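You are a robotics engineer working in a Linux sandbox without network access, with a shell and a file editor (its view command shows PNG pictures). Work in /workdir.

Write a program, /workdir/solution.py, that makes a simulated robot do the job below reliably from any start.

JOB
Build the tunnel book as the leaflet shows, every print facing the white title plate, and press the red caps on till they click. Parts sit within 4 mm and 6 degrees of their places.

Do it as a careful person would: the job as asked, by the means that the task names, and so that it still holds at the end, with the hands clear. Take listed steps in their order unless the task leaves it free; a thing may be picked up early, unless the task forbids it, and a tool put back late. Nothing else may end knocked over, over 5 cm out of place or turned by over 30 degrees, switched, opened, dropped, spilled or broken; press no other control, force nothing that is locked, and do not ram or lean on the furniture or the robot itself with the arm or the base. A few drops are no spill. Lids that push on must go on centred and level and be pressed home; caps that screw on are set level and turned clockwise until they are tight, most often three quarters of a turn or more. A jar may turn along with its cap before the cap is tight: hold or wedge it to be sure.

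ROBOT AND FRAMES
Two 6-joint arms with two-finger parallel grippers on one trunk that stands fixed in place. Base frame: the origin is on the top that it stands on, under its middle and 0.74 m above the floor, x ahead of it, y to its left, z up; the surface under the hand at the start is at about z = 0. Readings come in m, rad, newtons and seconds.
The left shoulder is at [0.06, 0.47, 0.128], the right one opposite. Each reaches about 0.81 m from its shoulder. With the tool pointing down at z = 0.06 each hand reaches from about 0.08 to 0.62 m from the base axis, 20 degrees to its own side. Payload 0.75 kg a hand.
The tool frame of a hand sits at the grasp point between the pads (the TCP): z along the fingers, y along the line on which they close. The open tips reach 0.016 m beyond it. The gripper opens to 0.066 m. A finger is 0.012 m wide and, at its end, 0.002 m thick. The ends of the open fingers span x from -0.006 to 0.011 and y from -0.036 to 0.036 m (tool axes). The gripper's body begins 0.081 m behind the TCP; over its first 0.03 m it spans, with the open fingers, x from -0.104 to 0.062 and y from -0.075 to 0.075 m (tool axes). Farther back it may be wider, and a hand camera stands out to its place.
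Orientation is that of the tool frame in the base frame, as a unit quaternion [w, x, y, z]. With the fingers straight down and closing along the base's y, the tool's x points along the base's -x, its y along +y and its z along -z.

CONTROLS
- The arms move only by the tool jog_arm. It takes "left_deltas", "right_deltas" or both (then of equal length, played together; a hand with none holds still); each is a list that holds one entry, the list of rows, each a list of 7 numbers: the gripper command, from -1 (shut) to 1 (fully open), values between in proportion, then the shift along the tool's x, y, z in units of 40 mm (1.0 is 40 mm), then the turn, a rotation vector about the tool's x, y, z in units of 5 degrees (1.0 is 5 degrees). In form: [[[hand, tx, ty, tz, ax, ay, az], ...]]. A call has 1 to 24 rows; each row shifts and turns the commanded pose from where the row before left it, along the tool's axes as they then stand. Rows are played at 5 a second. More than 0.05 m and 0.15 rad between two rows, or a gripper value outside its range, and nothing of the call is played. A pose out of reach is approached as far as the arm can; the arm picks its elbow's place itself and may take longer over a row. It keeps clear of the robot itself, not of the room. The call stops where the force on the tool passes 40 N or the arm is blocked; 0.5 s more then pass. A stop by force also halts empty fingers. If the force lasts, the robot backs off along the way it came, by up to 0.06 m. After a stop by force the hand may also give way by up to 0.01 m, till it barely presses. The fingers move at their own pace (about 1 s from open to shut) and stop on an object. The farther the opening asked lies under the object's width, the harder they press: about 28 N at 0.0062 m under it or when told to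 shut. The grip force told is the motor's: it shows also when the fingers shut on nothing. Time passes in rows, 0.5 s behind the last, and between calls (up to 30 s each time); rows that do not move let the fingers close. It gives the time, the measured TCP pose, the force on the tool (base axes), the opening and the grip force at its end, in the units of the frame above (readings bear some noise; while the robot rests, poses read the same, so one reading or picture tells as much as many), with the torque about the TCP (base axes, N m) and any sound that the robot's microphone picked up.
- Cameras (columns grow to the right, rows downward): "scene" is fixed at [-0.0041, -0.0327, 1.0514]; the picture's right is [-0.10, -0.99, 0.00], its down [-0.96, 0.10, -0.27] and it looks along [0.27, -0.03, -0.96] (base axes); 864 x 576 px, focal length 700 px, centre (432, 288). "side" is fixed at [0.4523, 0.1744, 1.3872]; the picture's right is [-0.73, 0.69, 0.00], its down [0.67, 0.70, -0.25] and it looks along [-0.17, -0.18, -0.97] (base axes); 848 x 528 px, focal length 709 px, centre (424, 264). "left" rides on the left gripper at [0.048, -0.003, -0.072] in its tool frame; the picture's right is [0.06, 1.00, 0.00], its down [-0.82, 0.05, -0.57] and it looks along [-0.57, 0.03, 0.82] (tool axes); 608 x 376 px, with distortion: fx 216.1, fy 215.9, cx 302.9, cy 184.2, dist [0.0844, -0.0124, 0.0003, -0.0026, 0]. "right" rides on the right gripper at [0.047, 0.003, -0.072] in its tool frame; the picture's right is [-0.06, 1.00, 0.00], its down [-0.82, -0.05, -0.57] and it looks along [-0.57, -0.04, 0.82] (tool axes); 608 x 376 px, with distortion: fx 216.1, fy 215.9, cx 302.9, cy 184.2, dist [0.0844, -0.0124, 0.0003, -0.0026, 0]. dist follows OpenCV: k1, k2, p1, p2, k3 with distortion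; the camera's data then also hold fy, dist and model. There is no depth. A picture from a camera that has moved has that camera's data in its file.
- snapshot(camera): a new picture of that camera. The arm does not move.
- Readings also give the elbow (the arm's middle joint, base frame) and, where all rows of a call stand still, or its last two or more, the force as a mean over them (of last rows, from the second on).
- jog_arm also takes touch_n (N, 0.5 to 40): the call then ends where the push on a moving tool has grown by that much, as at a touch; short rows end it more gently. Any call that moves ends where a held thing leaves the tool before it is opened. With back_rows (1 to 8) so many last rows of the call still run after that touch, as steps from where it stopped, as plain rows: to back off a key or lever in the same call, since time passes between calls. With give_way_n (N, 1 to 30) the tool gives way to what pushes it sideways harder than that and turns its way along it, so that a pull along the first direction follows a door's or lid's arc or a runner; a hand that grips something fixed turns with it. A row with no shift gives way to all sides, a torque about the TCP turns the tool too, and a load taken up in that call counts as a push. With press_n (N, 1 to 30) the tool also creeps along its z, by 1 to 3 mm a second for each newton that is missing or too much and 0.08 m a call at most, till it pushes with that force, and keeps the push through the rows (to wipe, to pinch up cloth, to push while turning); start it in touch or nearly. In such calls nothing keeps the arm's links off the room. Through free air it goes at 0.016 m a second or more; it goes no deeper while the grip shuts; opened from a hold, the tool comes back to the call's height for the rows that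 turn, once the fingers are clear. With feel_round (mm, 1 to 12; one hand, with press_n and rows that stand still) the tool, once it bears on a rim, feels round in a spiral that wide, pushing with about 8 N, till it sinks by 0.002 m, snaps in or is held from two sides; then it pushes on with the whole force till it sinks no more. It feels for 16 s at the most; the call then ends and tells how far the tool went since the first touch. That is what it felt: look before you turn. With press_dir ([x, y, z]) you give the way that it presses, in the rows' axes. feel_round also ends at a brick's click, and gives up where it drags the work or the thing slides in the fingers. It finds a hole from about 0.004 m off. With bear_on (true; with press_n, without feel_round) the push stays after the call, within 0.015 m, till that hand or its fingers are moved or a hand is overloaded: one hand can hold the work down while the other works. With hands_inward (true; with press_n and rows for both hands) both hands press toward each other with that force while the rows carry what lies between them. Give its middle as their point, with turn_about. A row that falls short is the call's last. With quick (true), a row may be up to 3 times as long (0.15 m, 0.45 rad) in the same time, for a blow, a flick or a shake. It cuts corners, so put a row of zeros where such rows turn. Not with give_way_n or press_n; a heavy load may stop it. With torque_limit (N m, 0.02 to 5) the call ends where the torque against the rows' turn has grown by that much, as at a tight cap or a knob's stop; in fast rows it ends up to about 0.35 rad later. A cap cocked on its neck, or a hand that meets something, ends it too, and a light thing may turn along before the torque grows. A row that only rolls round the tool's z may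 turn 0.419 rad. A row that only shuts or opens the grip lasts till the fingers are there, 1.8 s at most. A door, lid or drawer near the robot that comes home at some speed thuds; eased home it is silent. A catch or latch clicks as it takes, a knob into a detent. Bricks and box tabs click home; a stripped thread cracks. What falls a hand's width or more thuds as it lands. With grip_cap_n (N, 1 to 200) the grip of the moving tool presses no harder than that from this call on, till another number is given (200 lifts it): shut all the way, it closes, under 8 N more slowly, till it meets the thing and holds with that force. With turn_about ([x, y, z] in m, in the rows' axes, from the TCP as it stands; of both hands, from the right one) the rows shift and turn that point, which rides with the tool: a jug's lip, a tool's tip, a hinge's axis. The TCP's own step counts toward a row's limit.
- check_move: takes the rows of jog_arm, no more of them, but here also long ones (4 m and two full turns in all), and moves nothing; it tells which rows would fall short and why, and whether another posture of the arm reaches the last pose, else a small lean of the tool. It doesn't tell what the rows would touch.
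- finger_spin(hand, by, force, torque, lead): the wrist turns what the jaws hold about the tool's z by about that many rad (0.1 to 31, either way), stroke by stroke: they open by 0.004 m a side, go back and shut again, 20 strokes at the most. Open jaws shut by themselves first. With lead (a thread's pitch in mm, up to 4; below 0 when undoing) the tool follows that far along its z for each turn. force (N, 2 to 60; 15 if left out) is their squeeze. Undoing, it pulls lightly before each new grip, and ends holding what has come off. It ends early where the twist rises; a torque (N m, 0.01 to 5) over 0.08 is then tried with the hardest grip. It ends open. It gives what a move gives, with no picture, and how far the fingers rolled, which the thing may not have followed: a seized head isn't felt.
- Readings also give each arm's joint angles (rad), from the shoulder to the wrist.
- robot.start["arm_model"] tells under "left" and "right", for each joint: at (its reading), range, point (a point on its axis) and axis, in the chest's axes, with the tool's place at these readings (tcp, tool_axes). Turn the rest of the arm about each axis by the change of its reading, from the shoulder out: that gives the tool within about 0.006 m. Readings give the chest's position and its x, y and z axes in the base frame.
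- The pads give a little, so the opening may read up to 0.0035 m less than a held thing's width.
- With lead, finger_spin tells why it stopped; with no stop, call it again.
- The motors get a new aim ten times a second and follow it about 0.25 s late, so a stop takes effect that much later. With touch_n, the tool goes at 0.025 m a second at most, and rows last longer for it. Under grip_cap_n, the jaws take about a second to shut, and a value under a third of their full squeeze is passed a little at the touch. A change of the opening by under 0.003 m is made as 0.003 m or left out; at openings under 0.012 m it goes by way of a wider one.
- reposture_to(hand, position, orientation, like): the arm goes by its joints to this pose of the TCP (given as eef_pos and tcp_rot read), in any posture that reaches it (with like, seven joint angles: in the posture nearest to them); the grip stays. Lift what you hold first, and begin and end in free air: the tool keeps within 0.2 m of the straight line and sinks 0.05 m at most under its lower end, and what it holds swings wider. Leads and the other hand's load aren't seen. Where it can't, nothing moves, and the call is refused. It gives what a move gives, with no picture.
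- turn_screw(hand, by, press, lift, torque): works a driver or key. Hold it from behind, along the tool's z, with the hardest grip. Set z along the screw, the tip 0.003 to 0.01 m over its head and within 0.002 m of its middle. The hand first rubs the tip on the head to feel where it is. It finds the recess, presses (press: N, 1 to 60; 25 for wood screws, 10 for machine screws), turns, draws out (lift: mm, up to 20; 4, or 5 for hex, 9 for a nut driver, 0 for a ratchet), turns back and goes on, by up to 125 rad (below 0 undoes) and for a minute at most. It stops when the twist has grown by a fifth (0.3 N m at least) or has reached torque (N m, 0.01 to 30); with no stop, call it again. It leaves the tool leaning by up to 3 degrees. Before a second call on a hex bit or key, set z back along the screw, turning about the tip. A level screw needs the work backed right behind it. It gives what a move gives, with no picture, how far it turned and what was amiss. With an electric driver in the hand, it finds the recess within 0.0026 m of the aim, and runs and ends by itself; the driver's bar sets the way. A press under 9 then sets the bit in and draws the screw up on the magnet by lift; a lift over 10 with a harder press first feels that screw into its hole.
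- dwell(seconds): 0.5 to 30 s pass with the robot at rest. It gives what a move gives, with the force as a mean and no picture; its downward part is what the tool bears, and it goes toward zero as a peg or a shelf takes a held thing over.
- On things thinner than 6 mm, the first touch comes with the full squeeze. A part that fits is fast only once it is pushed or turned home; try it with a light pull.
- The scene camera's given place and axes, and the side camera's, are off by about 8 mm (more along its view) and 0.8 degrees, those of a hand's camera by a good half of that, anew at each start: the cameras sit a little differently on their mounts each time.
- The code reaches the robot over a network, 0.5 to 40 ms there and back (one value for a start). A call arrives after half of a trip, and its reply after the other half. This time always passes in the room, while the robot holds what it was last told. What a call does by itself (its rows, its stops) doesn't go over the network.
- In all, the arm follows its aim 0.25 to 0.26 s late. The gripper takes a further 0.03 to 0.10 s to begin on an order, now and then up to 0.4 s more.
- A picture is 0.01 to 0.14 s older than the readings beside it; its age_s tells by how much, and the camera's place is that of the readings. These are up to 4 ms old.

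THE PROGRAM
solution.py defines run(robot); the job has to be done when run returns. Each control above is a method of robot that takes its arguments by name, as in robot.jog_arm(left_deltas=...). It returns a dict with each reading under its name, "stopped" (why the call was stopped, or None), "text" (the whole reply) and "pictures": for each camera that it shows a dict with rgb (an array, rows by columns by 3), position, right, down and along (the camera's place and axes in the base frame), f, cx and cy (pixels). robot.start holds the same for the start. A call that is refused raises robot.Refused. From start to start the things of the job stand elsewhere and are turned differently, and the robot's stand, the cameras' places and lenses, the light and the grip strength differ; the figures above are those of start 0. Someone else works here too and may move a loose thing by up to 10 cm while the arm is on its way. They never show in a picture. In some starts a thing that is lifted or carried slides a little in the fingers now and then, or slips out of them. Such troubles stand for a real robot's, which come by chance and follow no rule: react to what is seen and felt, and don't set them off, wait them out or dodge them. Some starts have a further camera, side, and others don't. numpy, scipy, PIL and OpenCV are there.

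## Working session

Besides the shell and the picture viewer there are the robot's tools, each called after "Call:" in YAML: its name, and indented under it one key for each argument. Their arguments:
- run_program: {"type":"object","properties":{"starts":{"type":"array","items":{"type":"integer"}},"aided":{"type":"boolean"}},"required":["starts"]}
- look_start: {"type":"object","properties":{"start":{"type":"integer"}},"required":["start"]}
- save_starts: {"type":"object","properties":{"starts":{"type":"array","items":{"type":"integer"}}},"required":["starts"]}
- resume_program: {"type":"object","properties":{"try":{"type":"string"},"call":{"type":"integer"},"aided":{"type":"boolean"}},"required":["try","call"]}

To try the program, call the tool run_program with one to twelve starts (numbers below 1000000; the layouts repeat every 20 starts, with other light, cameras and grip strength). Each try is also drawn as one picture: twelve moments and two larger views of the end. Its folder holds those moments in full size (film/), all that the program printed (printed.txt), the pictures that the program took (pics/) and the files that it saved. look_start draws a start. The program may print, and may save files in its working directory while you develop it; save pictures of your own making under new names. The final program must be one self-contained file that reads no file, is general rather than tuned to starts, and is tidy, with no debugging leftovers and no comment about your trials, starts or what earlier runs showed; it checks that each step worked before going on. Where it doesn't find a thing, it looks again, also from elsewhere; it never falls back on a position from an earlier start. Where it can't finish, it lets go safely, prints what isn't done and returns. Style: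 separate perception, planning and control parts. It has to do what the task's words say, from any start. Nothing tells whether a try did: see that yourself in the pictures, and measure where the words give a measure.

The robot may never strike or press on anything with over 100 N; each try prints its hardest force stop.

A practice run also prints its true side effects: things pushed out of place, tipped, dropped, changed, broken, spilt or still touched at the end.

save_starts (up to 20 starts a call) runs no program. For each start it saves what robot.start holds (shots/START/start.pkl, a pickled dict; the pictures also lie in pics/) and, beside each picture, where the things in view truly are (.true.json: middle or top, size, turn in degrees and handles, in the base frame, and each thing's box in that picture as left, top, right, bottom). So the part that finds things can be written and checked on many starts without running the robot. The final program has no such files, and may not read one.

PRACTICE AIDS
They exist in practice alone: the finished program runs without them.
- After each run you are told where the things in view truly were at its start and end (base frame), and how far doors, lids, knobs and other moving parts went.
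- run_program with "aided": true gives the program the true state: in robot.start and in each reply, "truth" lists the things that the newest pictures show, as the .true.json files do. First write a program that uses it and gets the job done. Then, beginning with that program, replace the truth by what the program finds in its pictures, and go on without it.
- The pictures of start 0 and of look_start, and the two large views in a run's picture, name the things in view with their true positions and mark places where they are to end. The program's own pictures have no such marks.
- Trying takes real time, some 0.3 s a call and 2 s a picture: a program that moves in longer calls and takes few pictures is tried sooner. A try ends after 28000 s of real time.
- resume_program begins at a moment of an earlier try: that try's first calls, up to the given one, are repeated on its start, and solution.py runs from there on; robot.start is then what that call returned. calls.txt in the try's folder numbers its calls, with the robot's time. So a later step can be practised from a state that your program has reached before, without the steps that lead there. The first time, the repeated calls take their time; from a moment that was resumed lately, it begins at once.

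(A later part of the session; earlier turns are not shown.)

View /workdir/v/a.png

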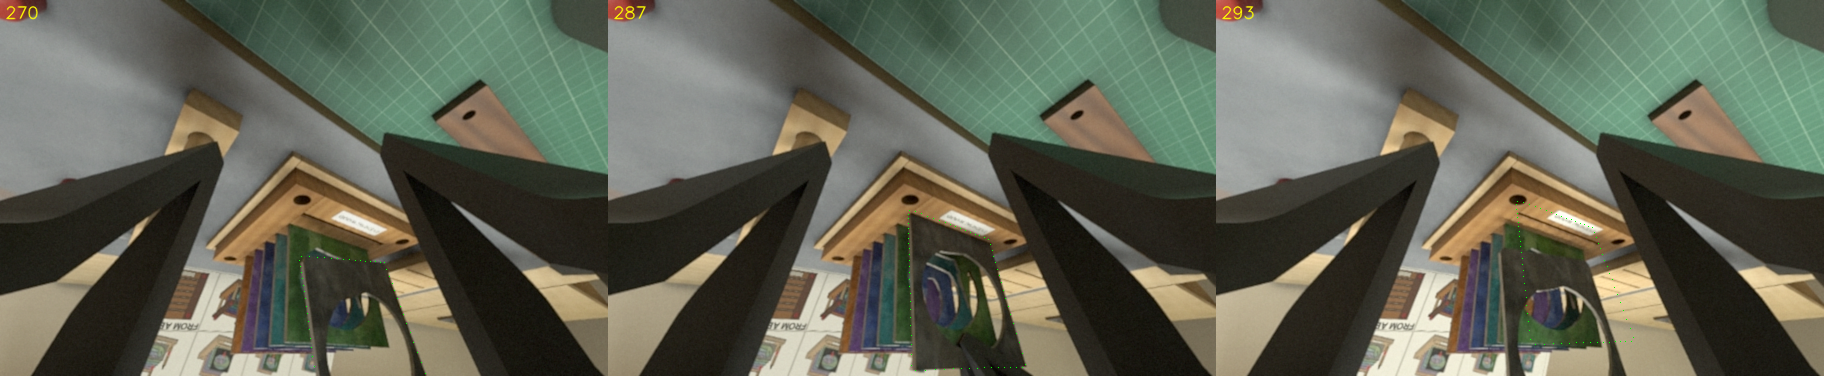

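```bash
cd /workdir && wc -l src/* && cat src/f_job.py
```

```text
   180 src/a_head.py
   435 src/b_vision.py
   340 src/c_parts.py
   460 src/d_plan.py
   214 src/e_control.py
   634 src/f_job.py
  2263 total


# ======================================================================================
# The job
# ======================================================================================

class Workshop:
    """Both arms in the room: getting about, calibrating and finding things."""

    CALIBRATION_TOUR = [((0.0, 0.03, 0.2), 90, 35), ((0.06, 0.06, 0.18), 70, 40), ((-0.05, 0.0, 0.18), 100, 45),
                        ((-0.03, 0.1, 0.19), 120, 15), ((-0.03, 0.08, 0.17), 170, 5), ((-0.01, 0.09, 0.17), 200, 10),
                        ((0.0, 0.1, 0.17), 230, 10), ((0.03, 0.2, 0.2), 100, 35), ((-0.04, 0.15, 0.2), 60, 50)]
    SURVEYS = [[(-0.03, -0.45), (-0.03, -0.30), (-0.03, -0.14)], [(0.12, -0.36), (0.12, -0.16), (-0.14, -0.10)],
               [(0.10, 0.22), (-0.12, 0.26)], [(0.16, -0.42), (-0.14, -0.34)]]
    COUNTS = {"pillar": 4, "rail": 2, "cap": 4}

    def __init__(self, robot):
        self.left, self.right = Arm(robot, "left"), Arm(robot, "right")
        self.world = World([self.left, self.right])

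    def sided(self, arm, place, azimuth=90, lean=35):
        """A tool pose that is given for the left arm, mirrored for the right one."""
        sign = 1 if arm is self.left else -1
        return Pose(np.multiply(place, (1, sign, 1)), leaning(-sign * azimuth, lean))

    def way(self, arm, goal):
        q = arm.calibration.solve(goal)
        room = Room(arm.calibration, arm.shape(), self.world.around(arm))
        return room.path(arm.q, q) if q is not None and room.clearance(q) > 0.001 else None

    def go(self, arm, goal):
        """Move to a pose by a free way; the other arm makes room if it has to."""
        path = self.way(arm, goal)
        if not path and self.park(self.world.other(arm)):
            path = self.way(arm, goal)
        dbg('  go', arm.side, goal.p * 1e3, path and len(path))
        arm.follow(path)

    def park(self, arm):
        """Take an arm out of the other's way; tells whether it had to move."""
        home = self.sided(arm, (-0.03, 0.33, 0.24), 90, 20)
        away = np.linalg.norm(arm.tool.p - home.p) > 0.02
        if away:
            arm.follow(self.way(arm, home))
        return away

    def openings(self):
        """The base's empty slots and holes."""
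        return self.world.empty("card", SLOT_X), self.world.empty("pillar", HOLES)

    def screens(self, arm, *without):
        """What may hide things from an arm's camera."""
        loads = [moved(each.tool @ each.held, box_between(*BLOCKS[each.load.kind]))
                 for each in self.world.arms if each.load and each.load not in without]
        return self.world.around(arm, *without) + loads

    def locate(self, arm, view=None):
        """Take a picture and improve the arm's calibration by the fixtures in it; gives the view, or None."""
        view, calibration = view or arm.look(), arm.calibration
        view.pose = calibration.camera(arm.q)
        doubt, boxes = calibration.camera_doubt(arm.q), self.screens(arm)
        slots, holes = self.openings()
        blur = np.sqrt(np.trace(doubt[:3, :3])) / 0.25 * view.focal[0]
        reaches = [reach for reach in (10, 7, 5, 3, 2) if reach < 3 + 4 * blur]
        fit_camera(view, lambda eye: fixture_outline(eye, (), holes), boxes, np.linalg.inv(doubt), reaches)
        fit = fit_camera(view, lambda eye: fixture_outline(eye, slots, holes), boxes, trust(0.005, 0.03), (2, 1.5, 1.5))
        dbg('  locate', arm.side, fit.agreeing, fit.tried, calibration.camera(arm.q).step_to(fit.pose) * 1e3)
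        keep(view)
        if fit.agreeing < max(50, 0.55 * fit.tried):
            return None
        calibration.add(arm.q, fit)
        return view

    def spread_arms(self):
        for arm in self.world.arms:
            arm.synchronise()
            arm.slide(Pose(self.sided(arm, (0.27, 0.33, 0.25)).p, arm.tool.R))

    def calibrate(self, arm):
        """Find the kit from above, then tour round it to learn the arm's errors."""
        for place in ((0.32, 0.06, 0.25), (0.29, 0.11, 0.28), (0.34, 0.12, 0.24)):
            arm.calibration.restart(Pose())
            arm.follow(joint_line(arm.q, arm.calibration.solve(self.sided(arm, place, 100, 35))))
            view = arm.look()
            kit = search_kit(view)
            for each in (arm, self.world.other(arm)):
                if not each.calibration.sightings:
                    each.calibration.restart(kit)
            if self.locate(arm, view):
                break
        else:
            raise Trouble("the kit wasn't found")
        for stop in self.CALIBRATION_TOUR:
            tool = self.sided(arm, *stop)
            if ease(arm, tool, OPEN, self.world.around(arm), 0) > 0.3 and abs(arm.calibration.solve(tool)[5] - arm.q[5]) < 2.8:
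                self.go(arm, tool)
                self.locate(arm)
        if len(arm.calibration.sightings) < 5:
            raise Trouble(f"the {arm.side} arm couldn't be calibrated")
        self.park(arm)

    def name_cards(self):
        """Tell the cards in the rack by the colours of their prints."""
        readings = []
        for place, azimuth, lean in (((-0.12, 0.23, 0.19), 180, 0), ((-0.14, 0.25, 0.21), 170, 5), ((-0.13, 0.2, 0.18), 190, 0)):
            self.go(self.left, Pose(place, leaning(azimuth, lean)))
            view = self.left.look()
            readings.append(read_prints(self.locate(self.left, view) or view, self.screens(self.left)))
            dbg('prints', readings[-1][0], readings[-1][1])
            if readings[-1][1] < 0.25:
                break
        slots, _ = min(readings, key=lambda reading: reading[1])
        for name, slot in zip(PRINTS, slots):
            self.world.of_kind("card", False)[slot].name = name

    def missing(self, kind):
        return self.COUNTS[kind] - sum(part.kind == kind for part in self.world.parts)

    def find_loose_parts(self):
        """Look over board and table until all pillars, rails and caps are known."""
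        views = []
        for survey in self.SURVEYS:
            if not any(map(self.missing, self.COUNTS)):
                return
            for x, y in survey:
                arm = self.left if y > 0 else self.right
                tool = self.sided(arm, (x, abs(y), 0.25))
                if ease(arm, tool, OPEN, self.world.standing(arm), 0) > 0:
                    arm.set_opening(OPEN)
                    self.go(arm, tool)
                    view = arm.look()
                    if not self.locate(arm, view):
                        view.pose = arm.calibration.camera(arm.q)
                    views.append((view, self.screens(arm)))
            for kind in filter(self.missing, self.COUNTS):
                traces = self.traces(kind, views)
                for _ in range(self.missing(kind) + 1):
                    rough = self.missing(kind) and traces.find()
                    if rough:
                        self.inspect(traces, rough)
        if any(map(self.missing, self.COUNTS)):
            raise Trouble(f"a {next(filter(self.missing, self.COUNTS))} wasn't found")

    def traces(self, kind, views=()):
        return Traces(kind, [part.pose for part in self.world.parts if part.kind == kind], views)

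    def inspect(self, traces, rough):
        """Look closely at a place where a loose part seems to be, and take note of it if it's there."""
        part, eyes = Part(traces.kind, rough), []
        yaw = np.degrees(np.arctan2(rough.R[1, 0], rough.R[0, 0]))
        azimuths = yaw + np.array([90, -90, 60, -60, 120, -120]) if part.kind == "rail" else range(0, 360, 30)
        self.world.parts.insert(0, part)
        for arm in sorted(self.world.arms * 2, key=lambda arm: np.linalg.norm(arm.tool.p - rough.p)):
            tools = viewpoints(arm, part, azimuths, self.world.standing(arm, part))
            tool = next((tool for tool in tools if all(np.linalg.norm(tool.p - eye) > 0.04 for eye in eyes)), None)
            if not tool or len(eyes) == 2:
                continue
            eyes.append(tool.p)
            arm.set_opening(OPEN)
            self.go(arm, tool)
            view, boxes = arm.look(), self.screens(arm, part)
            traces.add(view, boxes)
            for guess in (part.pose, traces.refine(part.pose)[1])[len(traces.maps) > 1:]:
                fit = see_rail(view, guess, boxes) if part.kind == "rail" else see_round_part(view, part.kind, guess, boxes)
                dbg('inspect', part.kind, guess.p * 1e3, '->', fit.pose.p * 1e3, fit.pose.R[:, 2], fit.agreeing, fit.tried)
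                keep(view, part=fit.pose, kind=part.kind)
                if convincing(fit, 0.75 - 0.07 * len(eyes)) and not traces.knows(fit.pose):
                    part.pose = fit.pose
                    traces.account_for(fit.pose)
                    return
        self.world.parts.remove(part)
        traces.strike_out(rough)


class Handler(Workshop):
    """Takes parts, sees how they sit in the hand, and moves the loose ones to where they can be fitted from."""

    RISE = 0.04

    def __init__(self, robot):
        super().__init__(robot)
        self.errand = None

    def grip(self, arm, part, grasp):
        """Look for a part at its place, and shut the fingers on it."""
        arm.set_opening(OPENINGS[part.kind])
        self.go(arm, (part.pose @ grasp).shifted(RISES[part.kind] * upward(part.pose @ grasp)))
        if part.kind != "card":
            view = arm.look()
            fit = see_again(view, part.kind, part.pose, self.screens(arm, part))
            dbg('  before', part.name, fit.agreeing, fit.tried, part.pose.step_to(fit.pose) * 1e3)
            keep(view, part=fit.pose, kind=part.kind)
            if convincing(fit):
                part.pose = fit.pose
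            elif not convincing(fit, 0.45):
                self.world.parts.remove(part)
                raise Trouble(f"a {part.kind} isn't where it was")
        tool, tip = part.pose @ grasp, [Z * TIP]
        above = tool.shifted(0.6 * self.RISE * upward(tool))
        arm.slide(above)
        arm.settle(above, tip, 0.0015)
        arm.slide(tool, 0.008, False)
        arm.settle(tool, tip, 0.001, 3)
        if arm.tool.p[2] > tool.p[2] + 0.003:
            arm.slide(tool.shifted(self.RISE * Z), free=False)
            raise Trouble(f"the fingers met something at a {part.kind}")
        arm.set_opening(0)
        dbg('  gripped', arm.opening * 1e3)
        if not arm.holds(part.kind):
            arm.set_opening(OPENINGS[part.kind])
            arm.slide(tool.shifted(self.RISE * Z), free=False)
            raise Trouble(f"a {part.kind} wasn't gripped")
        arm.load, arm.work, arm.held = part, part, squared(arm.tool.inverse() @ part.pose)

    def take(self, arm, part, grasp):
        """Grip a part and lift it clear."""
        self.grip(arm, part, grasp)
        arm.slide(arm.tool.shifted(0.024 * Z), 0.008, False)
        arm.slide((part.pose @ grasp).shifted(self.RISE * Z))
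        arm.check_load()

    def leave(self, arm, pose, opening=None):
        """Let go of the load, which then rests at a pose, and rise from it."""
        part, tool = arm.load, arm.tool
        arm.check_load()
        arm.load, part.pose = None, pose
        arm.set_opening(opening or OPENINGS[part.kind])
        arm.slide(tool.shifted(RISES[part.kind] * Z), 0.012, False)

    def weigh(self, arm, views=None, ground=None):
        """See how the load sits in the hand; gives its pose."""
        arm.check_load()
        views = views or [arm.look()]
        fit = see_in_hand(views, arm.tool, arm.load.kind, arm.held, self.world.standing(arm), ground)
        dbg('  in hand', fit.agreeing, fit.tried, (arm.tool @ arm.held).step_to(fit.pose) * 1e3, 'at', fit.pose.p * 1e3)
        keep(views[-1], part=fit.pose, kind=arm.load.kind, tool=arm.tool)
        if convincing(fit, 0.7 if ground else 0.5):
            arm.held = arm.tool.inverse() @ fit.pose
        return arm.tool @ arm.held

    def fetch(self, transfer):
        self.park(self.world.other(transfer.arm))
        self.errand, transfer.part.pose = transfer, transfer.source
        try:
            self.take(transfer.arm, transfer.part, transfer.grasp)
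        except Trouble:
            self.world.setbacks.append((transfer.arm, transfer.source @ transfer.grasp))
            raise

    def put_down(self, arm, *preferred):
        """Put the load down, at a preferred place if the hand can get there, and see how it has come to rest."""
        part = arm.load
        self.weigh(arm)
        place = Mover(self.world, part).deposit(arm, preferred) or part.pose
        self.go(arm, place.shifted(self.RISE * Z) @ arm.held.inverse())
        self.weigh(arm)
        arm.slide(place.shifted(0.008 * Z) @ arm.held.inverse(), 0.012)
        arm.settle(place.shifted(0.008 * Z) @ arm.held.inverse(), [arm.held.p], 0.0015)
        arm.guide([place.shifted(0.004 * Z), place])
        self.leave(arm, place)
        view = arm.look()
        fit = see_again(view, part.kind, place, self.screens(arm, part))
        dbg('  put', part.name, fit.agreeing, fit.tried, place.step_to(fit.pose) * 1e3)
        keep(view, part=fit.pose, kind=part.kind)
        if convincing(fit, 0.8) and place.R[2, 2] > 0.999:
            part.pose = fit.pose
        elif part.kind in self.COUNTS:
            self.world.parts.remove(part)
            self.inspect(self.traces(part.kind), place)

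    def shift(self, transfer):
        """Move a loose part to another place; tells whether there was one to move."""
        if transfer:
            dbg('shift', transfer.arm.side, transfer.part.kind, transfer.source.p * 1e3, transfer.place.p * 1e3, transfer.place.R[:, 2], transfer.ease)
            self.fetch(transfer)
            self.put_down(transfer.arm, transfer.place)
        return bool(transfer)

    def draw_out(self, mover):
        """Draw a part that can't be gripped where it lies a little way off, with a fingertip; tells whether it could be reached."""
        pull, part = mover.pull(), mover.part
        if pull:
            arm, tool, way = pull
            dbg('pull', arm.side, part.kind, tool.p * 1e3, way * 1e3)
            arm.set_opening(NEARLY_SHUT)
            self.go(arm, tool.shifted(0.025 * Z))
            arm.slide(tool.shifted(0.008 * Z), 0.008)
            arm.settle(tool.shifted(0.008 * Z), [Z * TIP], 0.0015)
            for goal in (tool.shifted(-0.003 * Z), tool.shifted(way - 0.003 * Z), tool.shifted(way + 0.025 * Z)):
                arm.slide(goal, 0.004, False)
            self.world.parts.remove(part)
            self.inspect(self.traces(part.kind), part.pose.shifted(0.7 * way))
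        return bool(pull)

    def seats(self, kind):
        """The free seats for pillars, rails or caps, the left ones first."""
        if kind == "rail":
            seats = [Pose((0, y, RAIL_Z)) for _, y in HOLES[::2]]
        else:
            seats = [Pose((*hole, CAP_Z if kind == "cap" else SEAT_Z)) for hole in HOLES]
< truncated lines 309-355 >
...     if part.kind not in self.COUNTS: raise RuntimeError('dropped')
            elif part and (part.built or part.snapped):
                part.built = True
                self.leave(arm, arm.tool @ arm.held)
            elif part and part.kind != "card" and (afresh or part.kind == "cap" or self.errand.place.p[2] < SEAT_Z):
                self.world.setbacks.append((arm, self.errand.place @ self.errand.grasp))
                self.put_down(arm)


class Builder(Handler):
    """Builds the book, step by step."""

    CARD_GRASP = Pose((0, 0, 0.101), leaning(-90, 37))
    CARD_WATCH = Pose((-0.14, -0.12, 0.09), leaning(220, -15))
    ATTEMPTS = 8

    def __init__(self, robot):
        super().__init__(robot)
        self.finished = 0

    def steps(self):
        steps = [("spreading the arms", self.spread_arms),
                 ("calibrating the left arm", partial(self.calibrate, self.left)),
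                 ("reading the cards", self.name_cards),
                 ("parking", partial(self.park, self.left)),
                 ("calibrating the right arm", partial(self.calibrate, self.right)),
                 ("finding rails and caps", self.find_loose_parts),
                 ("laying out rails and caps", self.lay_out)]
        steps += [(f"the {name} card", partial(self.insert_card, name, x)) for name, x in zip(PRINTS, SLOT_X)]
        for kind, count, fit in (("pillar", 4, self.insert_pillar), ("rail", 2, self.fit_rail), ("cap", 4, self.fit_cap)):
            steps += [(f"{kind} {k}", partial(self.fit_up_to, kind, k, fit)) for k in range(1, count + 1)]
        return steps + [("clearing the hands", self.clear_hands)]

    def build(self):
        steps = self.steps()
        for label, step in steps[self.finished:STOP]:
            trouble = self.attempt(step, label)
            if trouble:
                print(f"Stopped: {trouble}. Not done: " + ", ".join(label for label, _ in steps[self.finished:]))
                self.attempt(self.clear_hands)
                return
            self.finished += 1
            checkpoint(self.finished, self)

    def attempt(self, step, label=''):
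        """Try a step until it works; gives the last trouble if it doesn't."""
        self.world.setbacks = []
        for count in range(self.ATTEMPTS):
            try:
                dbg('STEP', self.finished, label, count)
                self.recover(afresh=count % 3 == 0)
                step()
                return None
            except Trouble as trouble:
                dbg('TROUBLE', trouble)
                checkpoint(f't{ncall()}', self)
                last = trouble
        return last

    def fit_up_to(self, kind, count, fit):
        if len(self.world.of_kind(kind, True)) < count:
            fit()
        self.press_caps()

    def clear_hands(self):
        for arm in self.world.arms:
            if arm.load:
                self.put_down(arm, arm.load.pose)
        for arm in self.world.arms:
            self.park(arm)

    def confirm(self, arm, part, observer=None):
        """See that the part which an arm has let go sits in its seat; if it doesn't, take it again or seek it anew."""
        view, boxes = (observer or arm).look(), self.screens(observer or arm, part)
        if part.kind in SOLIDS:
            fit = see_again(view, part.kind, part.pose, boxes)
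        else:
            fit = see_standing(view, part.pose, OUTLINES[part.kind], boxes)
        dbg('  confirm', part.name, fit.agreeing, fit.tried, part.pose.step_to(fit.pose) * 1e3, part.snapped)
        keep(view, part=fit.pose, kind=part.kind)
        part.built = part.snapped or convincing(fit, 0.5) and (np.abs(part.pose.inverse()(fit.pose.p)) < (0.008, 0.0045, 0.004)).all()
        if convincing(fit) and (part.kind == "cap" or not part.built):
            part.pose = fit.pose
        if not part.built:
            if part.kind == "cap":
                self.world.parts.remove(part)
            else:
                self.take(arm, part, arm.held.inverse())
            raise Trouble(f"a {part.kind} doesn't sit in its seat")

    def back_out(self, arm, trouble):
        arm.slide(arm.tool.shifted(0.025 * Z), 0.007, False)
        raise Trouble(trouble)

    # ---------------------------------------------------------------- cards and pillars

    def sight(self, arm, observer):
        """See the card in the hand and the base below it with both cameras; gives the base's pose as the arm has to take it."""
        views = [each.look() for each in (arm, observer)]
        base, seen = (see_base(view, *self.openings(), self.screens(each)) for view, each in zip(views, (arm, observer)))
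        dbg('  base', Pose().step_to(base) * 1e3, Pose().step_to(seen) * 1e3)
        views[1].pose = base @ seen.inverse() @ views[1].pose
        arm.blank_fingers(views[1])
        self.weigh(arm, views)
        return base

    def insert_card(self, name, x):
        arm, observer = self.left, self.right
        card = next(part for part in self.world.parts if part.name == name)
        if np.linalg.norm(observer.tool.p - self.CARD_WATCH.p) > 0.01:
            observer.set_opening(OPEN)
            self.go(observer, self.CARD_WATCH)
        if not arm.load:
            self.take(arm, card, self.CARD_GRASP)
        self.leave(arm, self.lower_card(arm, observer, x), 0.013)
        self.confirm(arm, card, observer)

    def lower_card(self, arm, observer, x, error=np.zeros(3)):
        """A low corner taps its way into the slot and is drawn to its end; then the card is levelled and lowered."""
        slot, foot = Pose(X * x), np.array([Y, -Y]) * CARD_HALF[1]

        def at(short, depth, tilt, aside=0):
            corner = np.array([aside, 1000 * SLOT_HALF[1] - short, 1000 * BASE_Z - depth]) / 1000 + error
            return slot @ Pose(corner, turn(-X * np.radians(tilt))) @ Pose(foot[1])

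        def corners_in_slot():
            return 1000 * ((slot.inverse() @ arm.tool @ arm.held)(foot) - BASE_Z * Z)

        def note(label):
            dbg('  ' + label, (corners_in_slot() - np.array([Y, -Y]) * 55.6).ravel())

        self.go(arm, at(5, -20, 9.5, 3.5) @ arm.held.inverse())
        slot = self.sight(arm, observer) @ slot
        for reach in (3.5, 6):
            arm.slide(at(5, -12, 9.5, reach) @ arm.held.inverse(), 0.006)
            arm.settle(at(5, -12, 9.5, reach) @ arm.held.inverse(), arm.held(foot), (0.001, 0.0015, 0.003))
            if arm.tap(arm.held(foot[0]), slot(BASE_Z * Z)[2], -X * reach / 500):
                break
        else:
            raise Trouble("a card didn't find its slot")
        note('peck')
        (aside, along, low), (_, _, high) = corners_in_slot() - 1000 * error
        short, tilt = 1000 * SLOT_HALF[1] - along, np.degrees((high - low) / (2000 * CARD_HALF[1]))
        arm.guide([at(short, depth, tilt, aside) for depth in (6, 7, 8)])
        note('deeper')
        if corners_in_slot()[0, 2] > -5.6:
            self.back_out(arm, "a card didn't find its slot")
        arm.guide([at(*stage, aside) for stage in np.linspace((short, 8, tilt), (-2, 10, tilt), 7)[1:]])
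        note('dragged')
        arm.guide([at(*stage, aside) for stage in np.linspace((-2, 10, tilt), (-2.7, 12, 1), 7)[1:]] + [at(-0.5, 12.5, 0, aside)])
        note('level')
        self.sight(arm, observer)
        note('seen')
        if corners_in_slot()[:, 2].max() > -3.5:
            self.back_out(arm, "a card didn't enter its slot")
        arm.guide([at(0.6, depth, 0) for depth in (13.5, 14.5, 15.5)])
        arm.settle(at(0.6, 15.5, 0) @ arm.held.inverse(), [np.zeros(3)], (0.001, 0.0015, 0.002), 3)
        note('down')
        return slot.shifted(SEAT_Z * Z)

    def insert_pillar(self):
        """The tilted foot is dragged until its rim drops into the hole; then the pillar is set upright and lowered."""
        arm, place = self.bring("pillar")
        pillar, hole = arm.load, np.r_[place.p[:2], BASE_Z]
        way = drag_direction(arm, place, np.radians(12), self.world.around(arm))
        inward = 0.0007 * unit((arm.shoulder - hole) * (1, 1, 0))

        def at(beyond, depth, tilt):
            rim = hole + inward * (tilt > 0) + way * (PILLAR_RADIUS + beyond / 1000) - Z * depth / 1000
            return Pose(rim, turn(np.cross(Z, way) * np.radians(tilt))) @ Pose(-PILLAR_RADIUS * way, place.R)

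        def depth():
            return BASE_Z - (arm.tool @ arm.held).p[2]

        self.sound(arm, Pose(hole + 0.008 * np.sign(hole[1]) * Y, place.R))
        arm.slide(at(-2, -11, 12) @ arm.held.inverse(), 0.012)
        hole = see_hole(arm.look(), hole, self.screens(arm))
        arm.slide(at(-3, -2.5, 12) @ arm.held.inverse(), 0.004)
        arm.settle(at(-3, -2.5, 12) @ arm.held.inverse(), [arm.held.p], (0.001, 0.001, 0.002))
        arm.guide([at(-3, down, 12) for down in (0, 2, 3.5)])
        arm.swing(arm.held.p, 0.008 * way)
        dbg('  dragged', way, ((arm.tool @ arm.held).p - hole) * 1e3)
        arm.guide([at(*stage) for stage in ((4, 5.5, 10), (3.5, 7, 7), (2.5, 8.5, 4), (1.5, 10, 2), (0.5, 11, 0))])
        dbg('  upright', ((arm.tool @ arm.held).p - hole) * 1e3)
        if depth() > 0.0035:
            arm.guide([at(0, down, 0) for down in np.linspace(min(15, 1000 * depth()), 17.5, 4)[1:]])
            dbg('  lowered', ((arm.tool @ arm.held).p - hole) * 1e3)
        if depth() < 0.011:
            arm.guide([at(0, down, 0) for down in np.linspace(1000 * depth(), -10, 5)[1:]])
            raise Trouble("a pillar didn't enter its hole")
        self.leave(arm, at(0, 1000 * (BASE_Z - SEAT_Z), 0), 0.026)
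        self.confirm(arm, pillar)

    def sound(self, arm, stand):
        """Stand the load on the base for a moment, to see exactly where its foot is in the hand."""
        self.go(arm, stand.shifted(0.025 * Z) @ arm.held.inverse())
        self.weigh(arm)
        arm.slide(stand.shifted(0.012 * Z) @ arm.held.inverse(), 0.006)
        arm.settle(stand.shifted(0.012 * Z) @ arm.held.inverse(), [arm.held.p], (0.0015, 0.0015, 0.003))
        if arm.touch_down(arm.held.p, stand.p[2]):
            self.weigh(arm, ground=stand.p[2])
        arm.slide(arm.tool.shifted(0.012 * Z), 0.006, False)

    # ---------------------------------------------------------------- rails and caps

    def sight_pin(self, arm, near, axes, offset):
        """Hover so that the pin near a place shows beside the load, at an offset in its axes; gives the pin's tip."""
        pillar = min(self.world.of_kind("pillar", True), key=lambda pillar: np.linalg.norm((pillar.pose.p - near)[:2]))
        for choice in hovers(arm, pillar.pose(Z * PIN_TOP), axes, offset):
            path = next(filter(None, (self.way(arm, hover @ arm.held.inverse()) for hover in choice)), None)
            if not path:
                continue
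            arm.follow(path)
            view = arm.look()
            view.blank_out([self.weigh(arm, [view])(SOLIDS[arm.load.kind])], 2)
            boxes = self.screens(arm, pillar, arm.load, *self.world.of_kind("rail", True))
            fit = see_pin(view, pillar.pose, pillar_outline if arm.load.kind == "rail" else pin_outline, boxes)
            dbg('  pin', fit.agreeing, fit.tried, (fit.pose(Z * PIN_TOP) - pillar.pose(Z * PIN_TOP)) * 1e3, fit.pose(Z * PIN_TOP) * 1e3)
            keep(view, part=fit.pose, kind='pillar')
            if convincing(fit, 0.6 if arm.load.kind == "rail" else 0.38):
                pillar.pose = fit.pose
                break
        else:
            if not self.world.setbacks:
                raise Trouble("a pin wasn't seen")
        return pillar.pose(Z * PIN_TOP)

    def fit_rail(self):
        """The rail is lowered level over both pins of its side."""
        arm, place = self.bring("rail")
        rail, holes = arm.load, np.array([-X, X]) * RAIL_HOLE_X
        offset = (0.02, 0.032 * np.sign(place.R[1, 1] * place.p[1]), -0.03)
        pins = np.array([self.sight_pin(arm, hole, place.R, offset) for hole in place(holes)])
        along = unit((pins[1] - pins[0]) * (1, 1, 0))
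        seat = Pose((*pins.mean(0)[:2], RAIL_Z), np.c_[along, np.cross(Z, along), Z])
        self.go(arm, seat.shifted(0.035 * Z) @ arm.held.inverse())
        arm.slide(seat.shifted(0.022 * Z) @ arm.held.inverse(), 0.008)
        arm.settle(seat.shifted(0.022 * Z) @ arm.held.inverse(), arm.held(holes), (0.0008, 0.0008, 0.002))
        for heights, highest in (((0.0195, 0.017, 0.015, 0.013, 0.011), 0.015), ((0.006, 0.003, 0.001), 0.012)):
            arm.guide([seat.shifted(height * Z) for height in heights])
            ends = self.weigh(arm)(holes)
            dbg('  ends', (ends - seat(holes)).ravel() * 1e3)
            if ends[:, 2].max() > RAIL_Z + highest:
                self.back_out(arm, "a rail didn't go over its pins")
        self.leave(arm, seat)
        self.confirm(arm, rail)

    def fit_cap(self):
        """The cap is set over the tip of its pin."""
        arm, place = self.bring("cap")
        self.sound(arm, place.shifted(-0.024 * np.sign(place.p[0]) * X))
        cap, pin = arm.load, self.sight_pin(arm, place.p, place.R, (0.025, 0, -0.022))
        seat = Pose((*pin[:2], CAP_Z), place.R)
        arm.slide(seat.shifted(0.022 * Z) @ arm.held.inverse(), 0.012)
        arm.slide(seat.shifted(0.012 * Z) @ arm.held.inverse(), 0.01)
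        arm.settle(seat.shifted(0.012 * Z) @ arm.held.inverse(), [arm.held.p], (0.0006, 0.0006, 0.002), 8)
        arm.guide([seat.shifted(height * Z) for height in (0.0095, 0.0075, 0.0055, 0.004, 0.0025)])
        dbg('  cap at', ((arm.tool @ arm.held).p - seat.p) * 1e3, cap.snapped)
        if (arm.tool @ arm.held).p[2] > CAP_Z + 0.005 and not cap.snapped:
            self.back_out(arm, "a cap didn't go over its pin")
        cap.built = True
        self.leave(arm, seat)
        self.confirm(arm, cap)

    def press_caps(self):
        """Each cap is pressed home with the fingertips; one that snapped while it was held may have been lifted again."""
        for cap in self.world.of_kind("cap", True):
            if cap.snapped and cap.pressed:
                continue
            arm = self.world.nearest_arm(cap.pose.p)
            bearers = [cap] + self.world.of_kind("pillar", True)
            _, tool = fingertip(arm, np.r_[cap.pose(Z * CAP_WALL)[:2], CAP_Z + CAP_HEIGHT + 0.002], self.world.standing(arm, *bearers))
            self.go(arm, tool.shifted(0.025 * Z))
            arm.set_opening(NEARLY_SHUT)
            arm.slide(tool.shifted(0.005 * Z), 0.008)
            arm.settle(tool.shifted(0.005 * Z), [Z * TIP], (0.0008, 0.0008, 0.002))
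            arm.slide(tool, 0.002, False)
            arm.press(cap)
            arm.slide(tool.shifted(0.025 * Z), 0.008, False)
            arm.set_opening(OPENINGS["cap"])
            self.confirm(arm, cap)
            if not cap.snapped:
                raise Trouble("a cap didn't click")


def run(robot):
    builder = restore() if RESUME else Builder(robot)
    builder.build()
```

```bash
cd /workdir && cat src/a_head.py src/e_control.py
```

```text
"""Builds the tunnel book: six cards, four pillars, two rails and four caps.

All work is done in the kit frame: its origin lies on the table under the middle of the
slotted base, x points from the title plate to the back, y to the left and z up. Each arm
calibrates its joints and its hand camera against the kit and is steered in that frame.

Parts: geometry, perception, planning, control, and the job itself.
"""
import re
from collections import namedtuple
from functools import partial

import cv2
import numpy as np
from scipy.optimize import linear_sum_assignment
from scipy.spatial.transform import Rotation

# ======================================================================================
# Geometry: the kit's dimensions (m), rigid transforms and the arm's chain
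# ======================================================================================

TABLE = ((-1.0, -1.0, -0.1), (1.0, 1.0, 0.0))
BOARD = ((-0.130, -0.380, 0.0), (0.190, 0.380, 0.018))
FENCE = ((-0.095, -0.093, 0.018), (0.095, 0.093, 0.0255))
BASE = ((-0.086, -0.084, 0.018), (0.086, 0.084, 0.042))
HOLDER = ((-0.100, -0.165, 0.018), (0.120, -0.135, 0.036))
RACK = ((-0.105, 0.166, 0.018), (0.125, 0.294, 0.034))
PLATE = ((-0.081, -0.030), (-0.065, 0.030))
FLOOR_Z, SEAT_Z, BASE_Z = BOARD[1][2], 0.024, BASE[1][2]
SLOT_X = 0.055 - 0.022 * np.arange(6)
SLOT_HALF, SLOT_CHAMFER = (0.002, 0.0556), 0.0014
HOLES = [(0.072, 0.068), (-0.072, 0.068), (0.072, -0.068), (-0.072, -0.068)]
HOLE_RADIUS = 0.00705
RACK_X, RACK_Y = -0.09 + 0.04 * np.arange(6), 0.230
HOLDER_X, HOLDER_Y = -0.08 + 0.06 * np.arange(4), -0.150

CARD_HALF, CARD_HEIGHT = (0.0015, 0.055), 0.105
PILLAR_RADIUS, PILLAR_HEIGHT, PIN_RADIUS, PIN_TIP_RADIUS, PIN_TOP = 0.007, 0.106, 0.003, 0.0018, 0.123
RAIL_HALF, RAIL_HEIGHT, RAIL_HOLE_X, RAIL_HOLE_RADIUS = (0.086, 0.0158), 0.009, 0.072, 0.0037
CAP_RADIUS, CAP_WALL, CAP_HEIGHT, CAP_BORE = 0.0089, 0.0112, 0.017, 0.0033
RAIL_Z = SEAT_Z + PILLAR_HEIGHT
CAP_Z = RAIL_Z + RAIL_HEIGHT

# Each part's own frame has its origin under its middle, and its axes as they lie in the finished book.
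BLOCKS = {"card": ((-CARD_HALF[0], -CARD_HALF[1], 0), (*CARD_HALF, CARD_HEIGHT)),
          "pillar": ((-PILLAR_RADIUS, -PILLAR_RADIUS, 0), (PILLAR_RADIUS, PILLAR_RADIUS, PIN_TOP)),
          "rail": ((-RAIL_HALF[0], -RAIL_HALF[1], 0), (*RAIL_HALF, RAIL_HEIGHT)),
          "cap": ((-CAP_RADIUS, -CAP_RADIUS, 0), (CAP_RADIUS, CAP_RADIUS, CAP_HEIGHT))}

# The cards in the leaflet's order, from the back slot to the title plate; colours are relative to the board's grey.
PRINTS = {"orange": (1.70, 0.94, 0.38), "purple": (0.70, 0.47, 0.84), "blue": (0.60, 0.73, 1.20),
          "teal": (0.45, 0.88, 0.80), "green": (0.65, 0.95, 0.50), "black": (0.45, 0.40, 0.34)}

X, Y, Z = np.eye(3)


def unit(v):
    v = np.asarray(v, float)
    return v / np.maximum(np.linalg.norm(v, axis=-1, keepdims=True), 1e-12)


def turn(vector):
    """Rotation matrix of a rotation vector."""
    return cv2.Rodrigues(np.asarray(vector, float))[0]


def turn_vector(matrix):
    sine = np.array([matrix[2, 1] - matrix[1, 2], matrix[0, 2] - matrix[2, 0], matrix[1, 0] - matrix[0, 1]]) / 2
    cosine = (np.trace(matrix) - 1) / 2
    if cosine < -0.99:
        return Rotation.from_matrix(matrix).as_rotvec()
    return sine / np.sinc(np.arctan2(np.sqrt(sine @ sine), cosine) / np.pi)


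def nearest_rotation(matrix):
    u, _, vt = np.linalg.svd(matrix)
    return u @ vt


class Pose:
    """A rigid transform."""

    def __init__(self, p=(0, 0, 0), R=np.eye(3)):
        self.p, self.R = np.array(p, float), np.array(R, float)

    def __matmul__(self, other):
        return Pose(self.p + self.R @ other.p, self.R @ other.R)

    def __call__(self, points):
        return np.asarray(points, float) @ self.R.T + self.p

    def inverse(self):
        return Pose(-self.R.T @ self.p, self.R.T)

    def shifted(self, shift):
        return Pose(self.p + shift, self.R)

    def nudged(self, step):
        """Shifted by step[:3] and turned about its own origin by step[3:], in outer axes."""
        return Pose(self.p + step[:3], turn(step[3:]) @ self.R)

    def step_to(self, other):
        return np.r_[other.p - self.p, turn_vector(other.R @ self.R.T)]


def leaning(azimuth, lean):
    """Tool axes with the fingers leaning towards an azimuth, the camera on that side (degrees)."""
    return turn(Z * np.radians(azimuth)) @ turn(-Y * np.radians(lean)) @ np.diag([1.0, -1.0, -1.0])


def heading(azimuth):
    return np.array([np.cos(np.radians(azimuth)), np.sin(np.radians(azimuth)), 0.0])


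def level_under(points):
    """The height of the table, the board or a fixture under points."""
    points = np.asarray(points, float)[..., :2]
    return np.max([high[2] * ((points > low[:2]) & (points < high[:2])).all(-1) for low, high in (BOARD, BASE, HOLDER, RACK)], 0)


class Chain:
    """The arm as its motors tell it, in the robot's base frame."""

    USED = [0, 1, 3, 4, 5, 6]

    def __init__(self, start, side):
        model = start["arm_model"][side]
        chest = Pose(start["chest position"], nearest_rotation(np.array(start["chest axes"]).T))
        self.zero = np.array(model["at"])[self.USED]
        self.low, self.high = np.array(model["range"])[self.USED].T
        self.points = chest(np.array(model["point"])[self.USED])
        self.axes = unit(np.array(model["axis"])[self.USED] @ chest.R.T)
        self.tool = chest @ Pose(model["tcp"], nearest_rotation(np.array(model["tool_axes"]).T))

    def frames(self, q):
        """The tool's pose, and a point and the axis of each joint."""
        R, t = np.eye(3), np.zeros(3)
        points, axes = np.empty((6, 3)), np.empty((6, 3))
        for j in range(6):
            points[j], axes[j] = R @ self.points[j] + t, R @ self.axes[j]
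            R = R @ turn(self.axes[j] * (q[j] - self.zero[j]))
            t = points[j] - R @ self.points[j]
        return Pose(t, R) @ self.tool, points, axes

    def pose(self, q):
        return self.frames(q)[0]

    def jacobian(self, q):
        tool, points, axes = self.frames(q)
        return tool, np.vstack([np.cross(axes, tool.p - points).T, axes.T])

    def usual_posture(self, target):
        """A first guess for a target: elbow up and wrist bent down."""
        q = np.array([self.zero[0], 0.2, 1.3, 0.0, 1.2, 0.0])
        now, wanted = (point - self.points[0] for point in (self.points[4], target((0, 0, -0.2))))
        q[0] += np.arctan2(np.cross(now, wanted) @ self.axes[0], now[:2] @ wanted[:2])
        roll = self.pose(q).R.T @ target.R
        q[5] = np.arctan2(roll[1, 0] - roll[0, 1], roll[0, 0] + roll[1, 1]) * np.sign(self.axes[5] @ self.tool.R[:, 2])
        return q

    def leeway(self, q):
        """How far a posture is from a straight wrist and from the ends of all joints but the roll."""
        return min(np.minimum(q - self.low, self.high - q)[:5].min() - 0.04, q[4] - 0.15)

    def allows(self, q):
        """Whether a posture keeps away from the joints' ends, a straight wrist and a stretched elbow."""
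        return self.leeway(q) > 0 and self.low[5] + 0.04 < q[5] < self.high[5] - 0.04 and q[2] > 0.3

    def solve(self, target, seed):
        """Joint angles near the seed that reach the target, or None."""
        q = np.array(seed, float)
        for _ in range(25):
            tool, jacobian = self.jacobian(q)
            miss = tool.step_to(target)
            if np.abs(miss).max() < 1e-6:
                q[5] = (q[5] + np.pi) % (2 * np.pi) - np.pi
                return q
            step = jacobian.T @ np.linalg.solve(jacobian @ jacobian.T + 1e-5 * np.eye(6), miss)
            q += step * min(1.0, 0.35 / np.abs(step).max())
        return None


# ======================================================================================
# Control: one arm, steered by its joints through the friction of its motors
# ======================================================================================

class Trouble(Exception):
    """A step didn't go as it should."""


class Arm:
    """Moves one arm to true poses in the kit frame, works its gripper and takes its pictures."""

    ROW_SHIFT, ROW_TURN, MAX_ROWS = 0.04, np.radians(5), 24
    STIFFNESS = np.array([120.0, 125.0, 190.0, 12.0, 25.0, 15.0])
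    PAD_GIVE = 0.0013

    def __init__(self, robot, side):
        self.robot, self.side = robot, side
        self.chain = Chain(robot.start, side)
        self.load = self.held = self.work = None
        self.read(robot.start)
        picture = robot.start["pictures"].get(side) or robot.snapshot(camera=side)["pictures"][side]
        axes = np.array([picture["right"], picture["down"], picture["along"]]).T
        mount = self.chain.pose(self.q).inverse() @ Pose(picture["position"], nearest_rotation(axes))
        self.calibration = Calibration(self.chain, mount)
        self.aim = self.q.copy()
        self.offset = np.zeros(6)
        self.grip = 1.0

    def read(self, reply):
        """Take in the readings; the tool's place sharpens the rounded joint angles."""
        q = np.array(reply[self.side + "_joint angles"])[Chain.USED]
        tool, jacobian = self.chain.jacobian(q)
        rows = jacobian[:3]
        miss = np.array(reply[self.side + "_eef_pos"]) - tool.p
        self.q = q + rows.T @ np.linalg.solve(rows @ rows.T + 0.03 * np.eye(3), miss)
        self.opening = reply[self.side + "_opening"]
        self.force = np.array(reply[self.side + "_ft_force"])
        for sound in re.findall("snap|click|pop", "".join(re.findall("heard: .*", reply["text"]))) if self.work else ():
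            self.work.snapped = sound != "pop"

    @property
    def tool(self):
        return self.calibration.tool(self.q)

    @property
    def shoulder(self):
        return self.calibration.kit().inverse()(self.chain.points[0])

    def shape(self):
        """Points on the hand and on what it carries, in the tool's frame."""
        points = hand_points(self.opening)
        return np.r_[points, self.held(self.load.points())] if self.load else points

    def holds(self, kind):
        return max(0.0005, WIDTHS[kind] - 0.0038) < self.opening < WIDTHS[kind] + 0.002

    def check_load(self):
        if not self.holds(self.load.kind):
            raise Trouble(f"a {self.load.kind} slipped out")

    def leverage(self, q):
        """The lever (m) with which the weights of wrist and hand bear on the shoulder."""
        tool, points, axes = self.chain.frames(q)
        return np.cross(points[4] + tool((0, 0, -0.11)) - 2 * points[1], -Z) @ axes[1]

    def droop(self, q):
        """How far the joints come to rest from their aims, friction aside."""
        return self.offset + 1e-3 * np.array([0, 31 * self.leverage(q) - 5.5, 7, -2, 0, 0])

    def friction(self, q):
        """How far the joints trail their aims."""
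        return 1e-3 * np.array([2.6, 5.5 + 15 * self.leverage(q), 8.2, 2.6, 4.1, 3.0])

    def synchronise(self):
        """Give the motors a known aim that holds the arm where it stands."""
        like = np.zeros(7)
        like[Chain.USED] = self.aim = self.q - self.droop(self.q)
        here = self.chain.pose(self.aim)
        x, y, z, w = Rotation.from_matrix(here.R).as_quat()
        try:
            self.read(self.robot.reposture_to(hand=self.side, position=here.p.tolist(), orientation=[w, x, y, z],
                                              like=like.tolist()))
        except self.robot.Refused as refusal:
            dbg('refused', refusal)
            return

    def play(self, aims):
        """Send the motors through these joint aims, one row each."""
        rows, last = [], self.chain.pose(self.aim)
        for aim in aims:
            step = last.step_to(self.chain.pose(aim))
            pieces = int(max(np.linalg.norm(step[:3]) / 0.048, np.linalg.norm(step[3:]) / 0.145)) + 1
            for _ in range(pieces):
                shift, twist = step[:3] @ last.R / pieces, step[3:] @ last.R / pieces
                rows.append([self.grip, *(shift / self.ROW_SHIFT).tolist(), *(twist / self.ROW_TURN).tolist()])
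                last = last.nudged(step / pieces)
        for first in range(0, len(rows), self.MAX_ROWS):
            reply = self.robot.jog_arm(**{self.side + "_deltas": [rows[first:first + self.MAX_ROWS]]})
            self.read(reply)
            if reply["stopped"] or "out of reach" in reply["text"]:
                self.synchronise()
                raise Trouble(f"the {self.side} arm stopped: {reply['stopped'] or 'out of reach'}")
        self.aim = np.array(aims[-1])

    def follow(self, path, free=True):
        """Drive the joints along a path, leading each by its friction. In free air, learn from the miss."""
        if not path or any(q is None for q in path):
            raise Trouble(f"the {self.side} arm has no way there")
        aims, reached, heading = [], self.q.copy(), np.zeros(6)
        for q in path:
            moving = np.abs(q - reached) > 1e-3
            heading[moving] = np.sign(q - reached)[moving]
            reached[moving] = q[moving]
            aims.append(q - self.droop(q) + heading * self.friction(q))
        self.play(aims + aims[-1:] * (len(path) > 1))
        if free:
            self.offset += 0.5 * np.clip(self.q - path[-1], -0.015, 0.015)

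    def slide(self, goal, pace=0.025, free=True):
        self.follow(tool_line(self.calibration, self.q, goal, pace), free)

    def guide(self, poses):
        """Lead the held part through these poses, in touch with the work."""
        self.follow([self.calibration.solve(pose @ self.held.inverse(), self.q) for pose in poses], False)

    def settle(self, goal, points, tolerance, tries=6):
        """Bring these points of the tool to where they are at the goal, within a tolerance along each axis."""
        for count in range(tries):
            if (np.abs(self.tool(points) - goal(points)) < tolerance).all():
                break
            self.follow([self.calibration.solve(goal, self.q)])
        dbg('    settled', count, ((self.tool(points) - goal(points)) * 1e3).ravel())

    def turn_for(self, joint, point, shift):
        """The turn of a single joint that moves a point of the tool along a shift by its length."""
        nudge = np.eye(6)[joint] * 1e-3
        return nudge * (shift @ shift) / (shift @ (self.calibration.tool(self.q + nudge)(point) - self.tool(point)))

    def swing(self, point, shift):
        """Drag a point of the tool sideways by the shoulder's turn alone, so that it keeps its height."""
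        sweep = self.turn_for(0, point, shift)
        self.play([self.aim + sweep * share + np.sign(sweep) * self.friction(self.q) for share in (0.25, 0.5, 0.75, 1)])

    def start_down(self, point, sweep=0.0):
        """Take up the shoulder's friction for a way down and a sweep; gives its turn for a millimetre of the way down."""
        down = self.turn_for(1, point, -0.001 * Z)
        ways = np.sign(down + sweep)
        aim = np.where(ways, self.q - self.droop(self.q) + ways * self.friction(self.q), self.aim)
        self.play([aim + down * k for k in (2, 4, 6)])
        return down

    def touch_down(self, point, level):
        """Lower a point of the tool by the shoulder alone until it bears on a level; tells whether it does.

        A halt well above the level may be friction, so it has to last longer to count.
        """
        down, heights = self.start_down(point), [np.inf] * 5 + [self.tool(point)[2]]
        while heights[-1] > level - 0.008 and len(heights) < 25:
            if heights[-3 if heights[-1] < level + 0.0015 else -6] - heights[-1] < 0.001:
                return True
            self.play([self.aim + 1.5 * down])
            heights.append(self.tool(point)[2])
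            dbg('    down', self.tool(point) * 1e3)
        return False

    def tap(self, point, level, shift):
        """Tap a point of the tool on a surface, step by step along a shift, until it sinks in; tells whether it did.

        Only the shoulder's two joints move, so that the friction of the others doesn't scatter the taps.
        """
        sweep = self.turn_for(0, point, shift)
        down = self.start_down(point, sweep)
        low = self.aim + down * (1000 * (self.tool(point)[2] - level) + 5)
        high = low - 11 * down - 2 * np.sign(down) * self.friction(self.q)
        for share in np.arange(0, 1.01, 0.0008 / np.linalg.norm(shift)):
            self.play([aim + sweep * share for aim in (high, high, low - 6 * down, low - 3 * down, low)][2 * (share == 0):])
            dbg('    tap', self.tool(point) * 1e3)
            if self.tool(point)[2] < level - 0.0026:
                return True
        self.play([high + sweep] * 2)
        return False

    def press(self, part):
        """Push the fingertips down on a part ever harder by the shoulder, with the other joints held, until it snaps home."""
        q, trim, least, self.work = self.q, np.zeros(6), 18 * part.snapped, part
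        tool, jacobian = self.chain.jacobian(q)
        levers = -jacobian.T @ np.r_[Z, np.cross(tool.R[:, 2] * TIP, Z)]
        resting = q - self.droop(q) + np.clip(20 * levers, -1, 1) * self.friction(q)
        for force in np.arange(2.5, 33, 2.5):
            self.play([resting + levers * force / self.STIFFNESS + trim] * 2)
            dbg('  push', force, (self.tool.p - self.calibration.tool(q).p) * 1e3, self.force, part.snapped)
            part.pressed = part.snapped and force >= least
            if part.pressed or np.linalg.norm(self.force) > 35 or self.tool.p[2] < self.calibration.tool(q).p[2] - 0.008:
                break
            trim += 0.8 * (q - self.q) * (1, 0, 1, 1, 1, 1)
        self.play([self.aim + (self.q - self.droop(self.q) - self.aim) * share for share in (0.5, 1, 1)])

    def set_opening(self, width):
        grip = float(np.clip(2 * width / OPEN - 1, -1, 1))
        if grip != self.grip:
            self.grip = grip
            self.play([self.aim])

    def look(self):
        picture = self.robot.snapshot(camera=self.side)["pictures"][self.side]
        view = View(picture, self.calibration.camera(self.q))
        self.blank_fingers(view)
        return view

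    def blank_fingers(self, view):
        sections = self.tool(np.reshape(fingers(self.opening + self.PAD_GIVE * bool(self.load)), (2, -1, 10, 3)))
        view.blank_out([finger[k:k + 2].reshape(-1, 3) for finger in sections for k in range(11)], 2)
```

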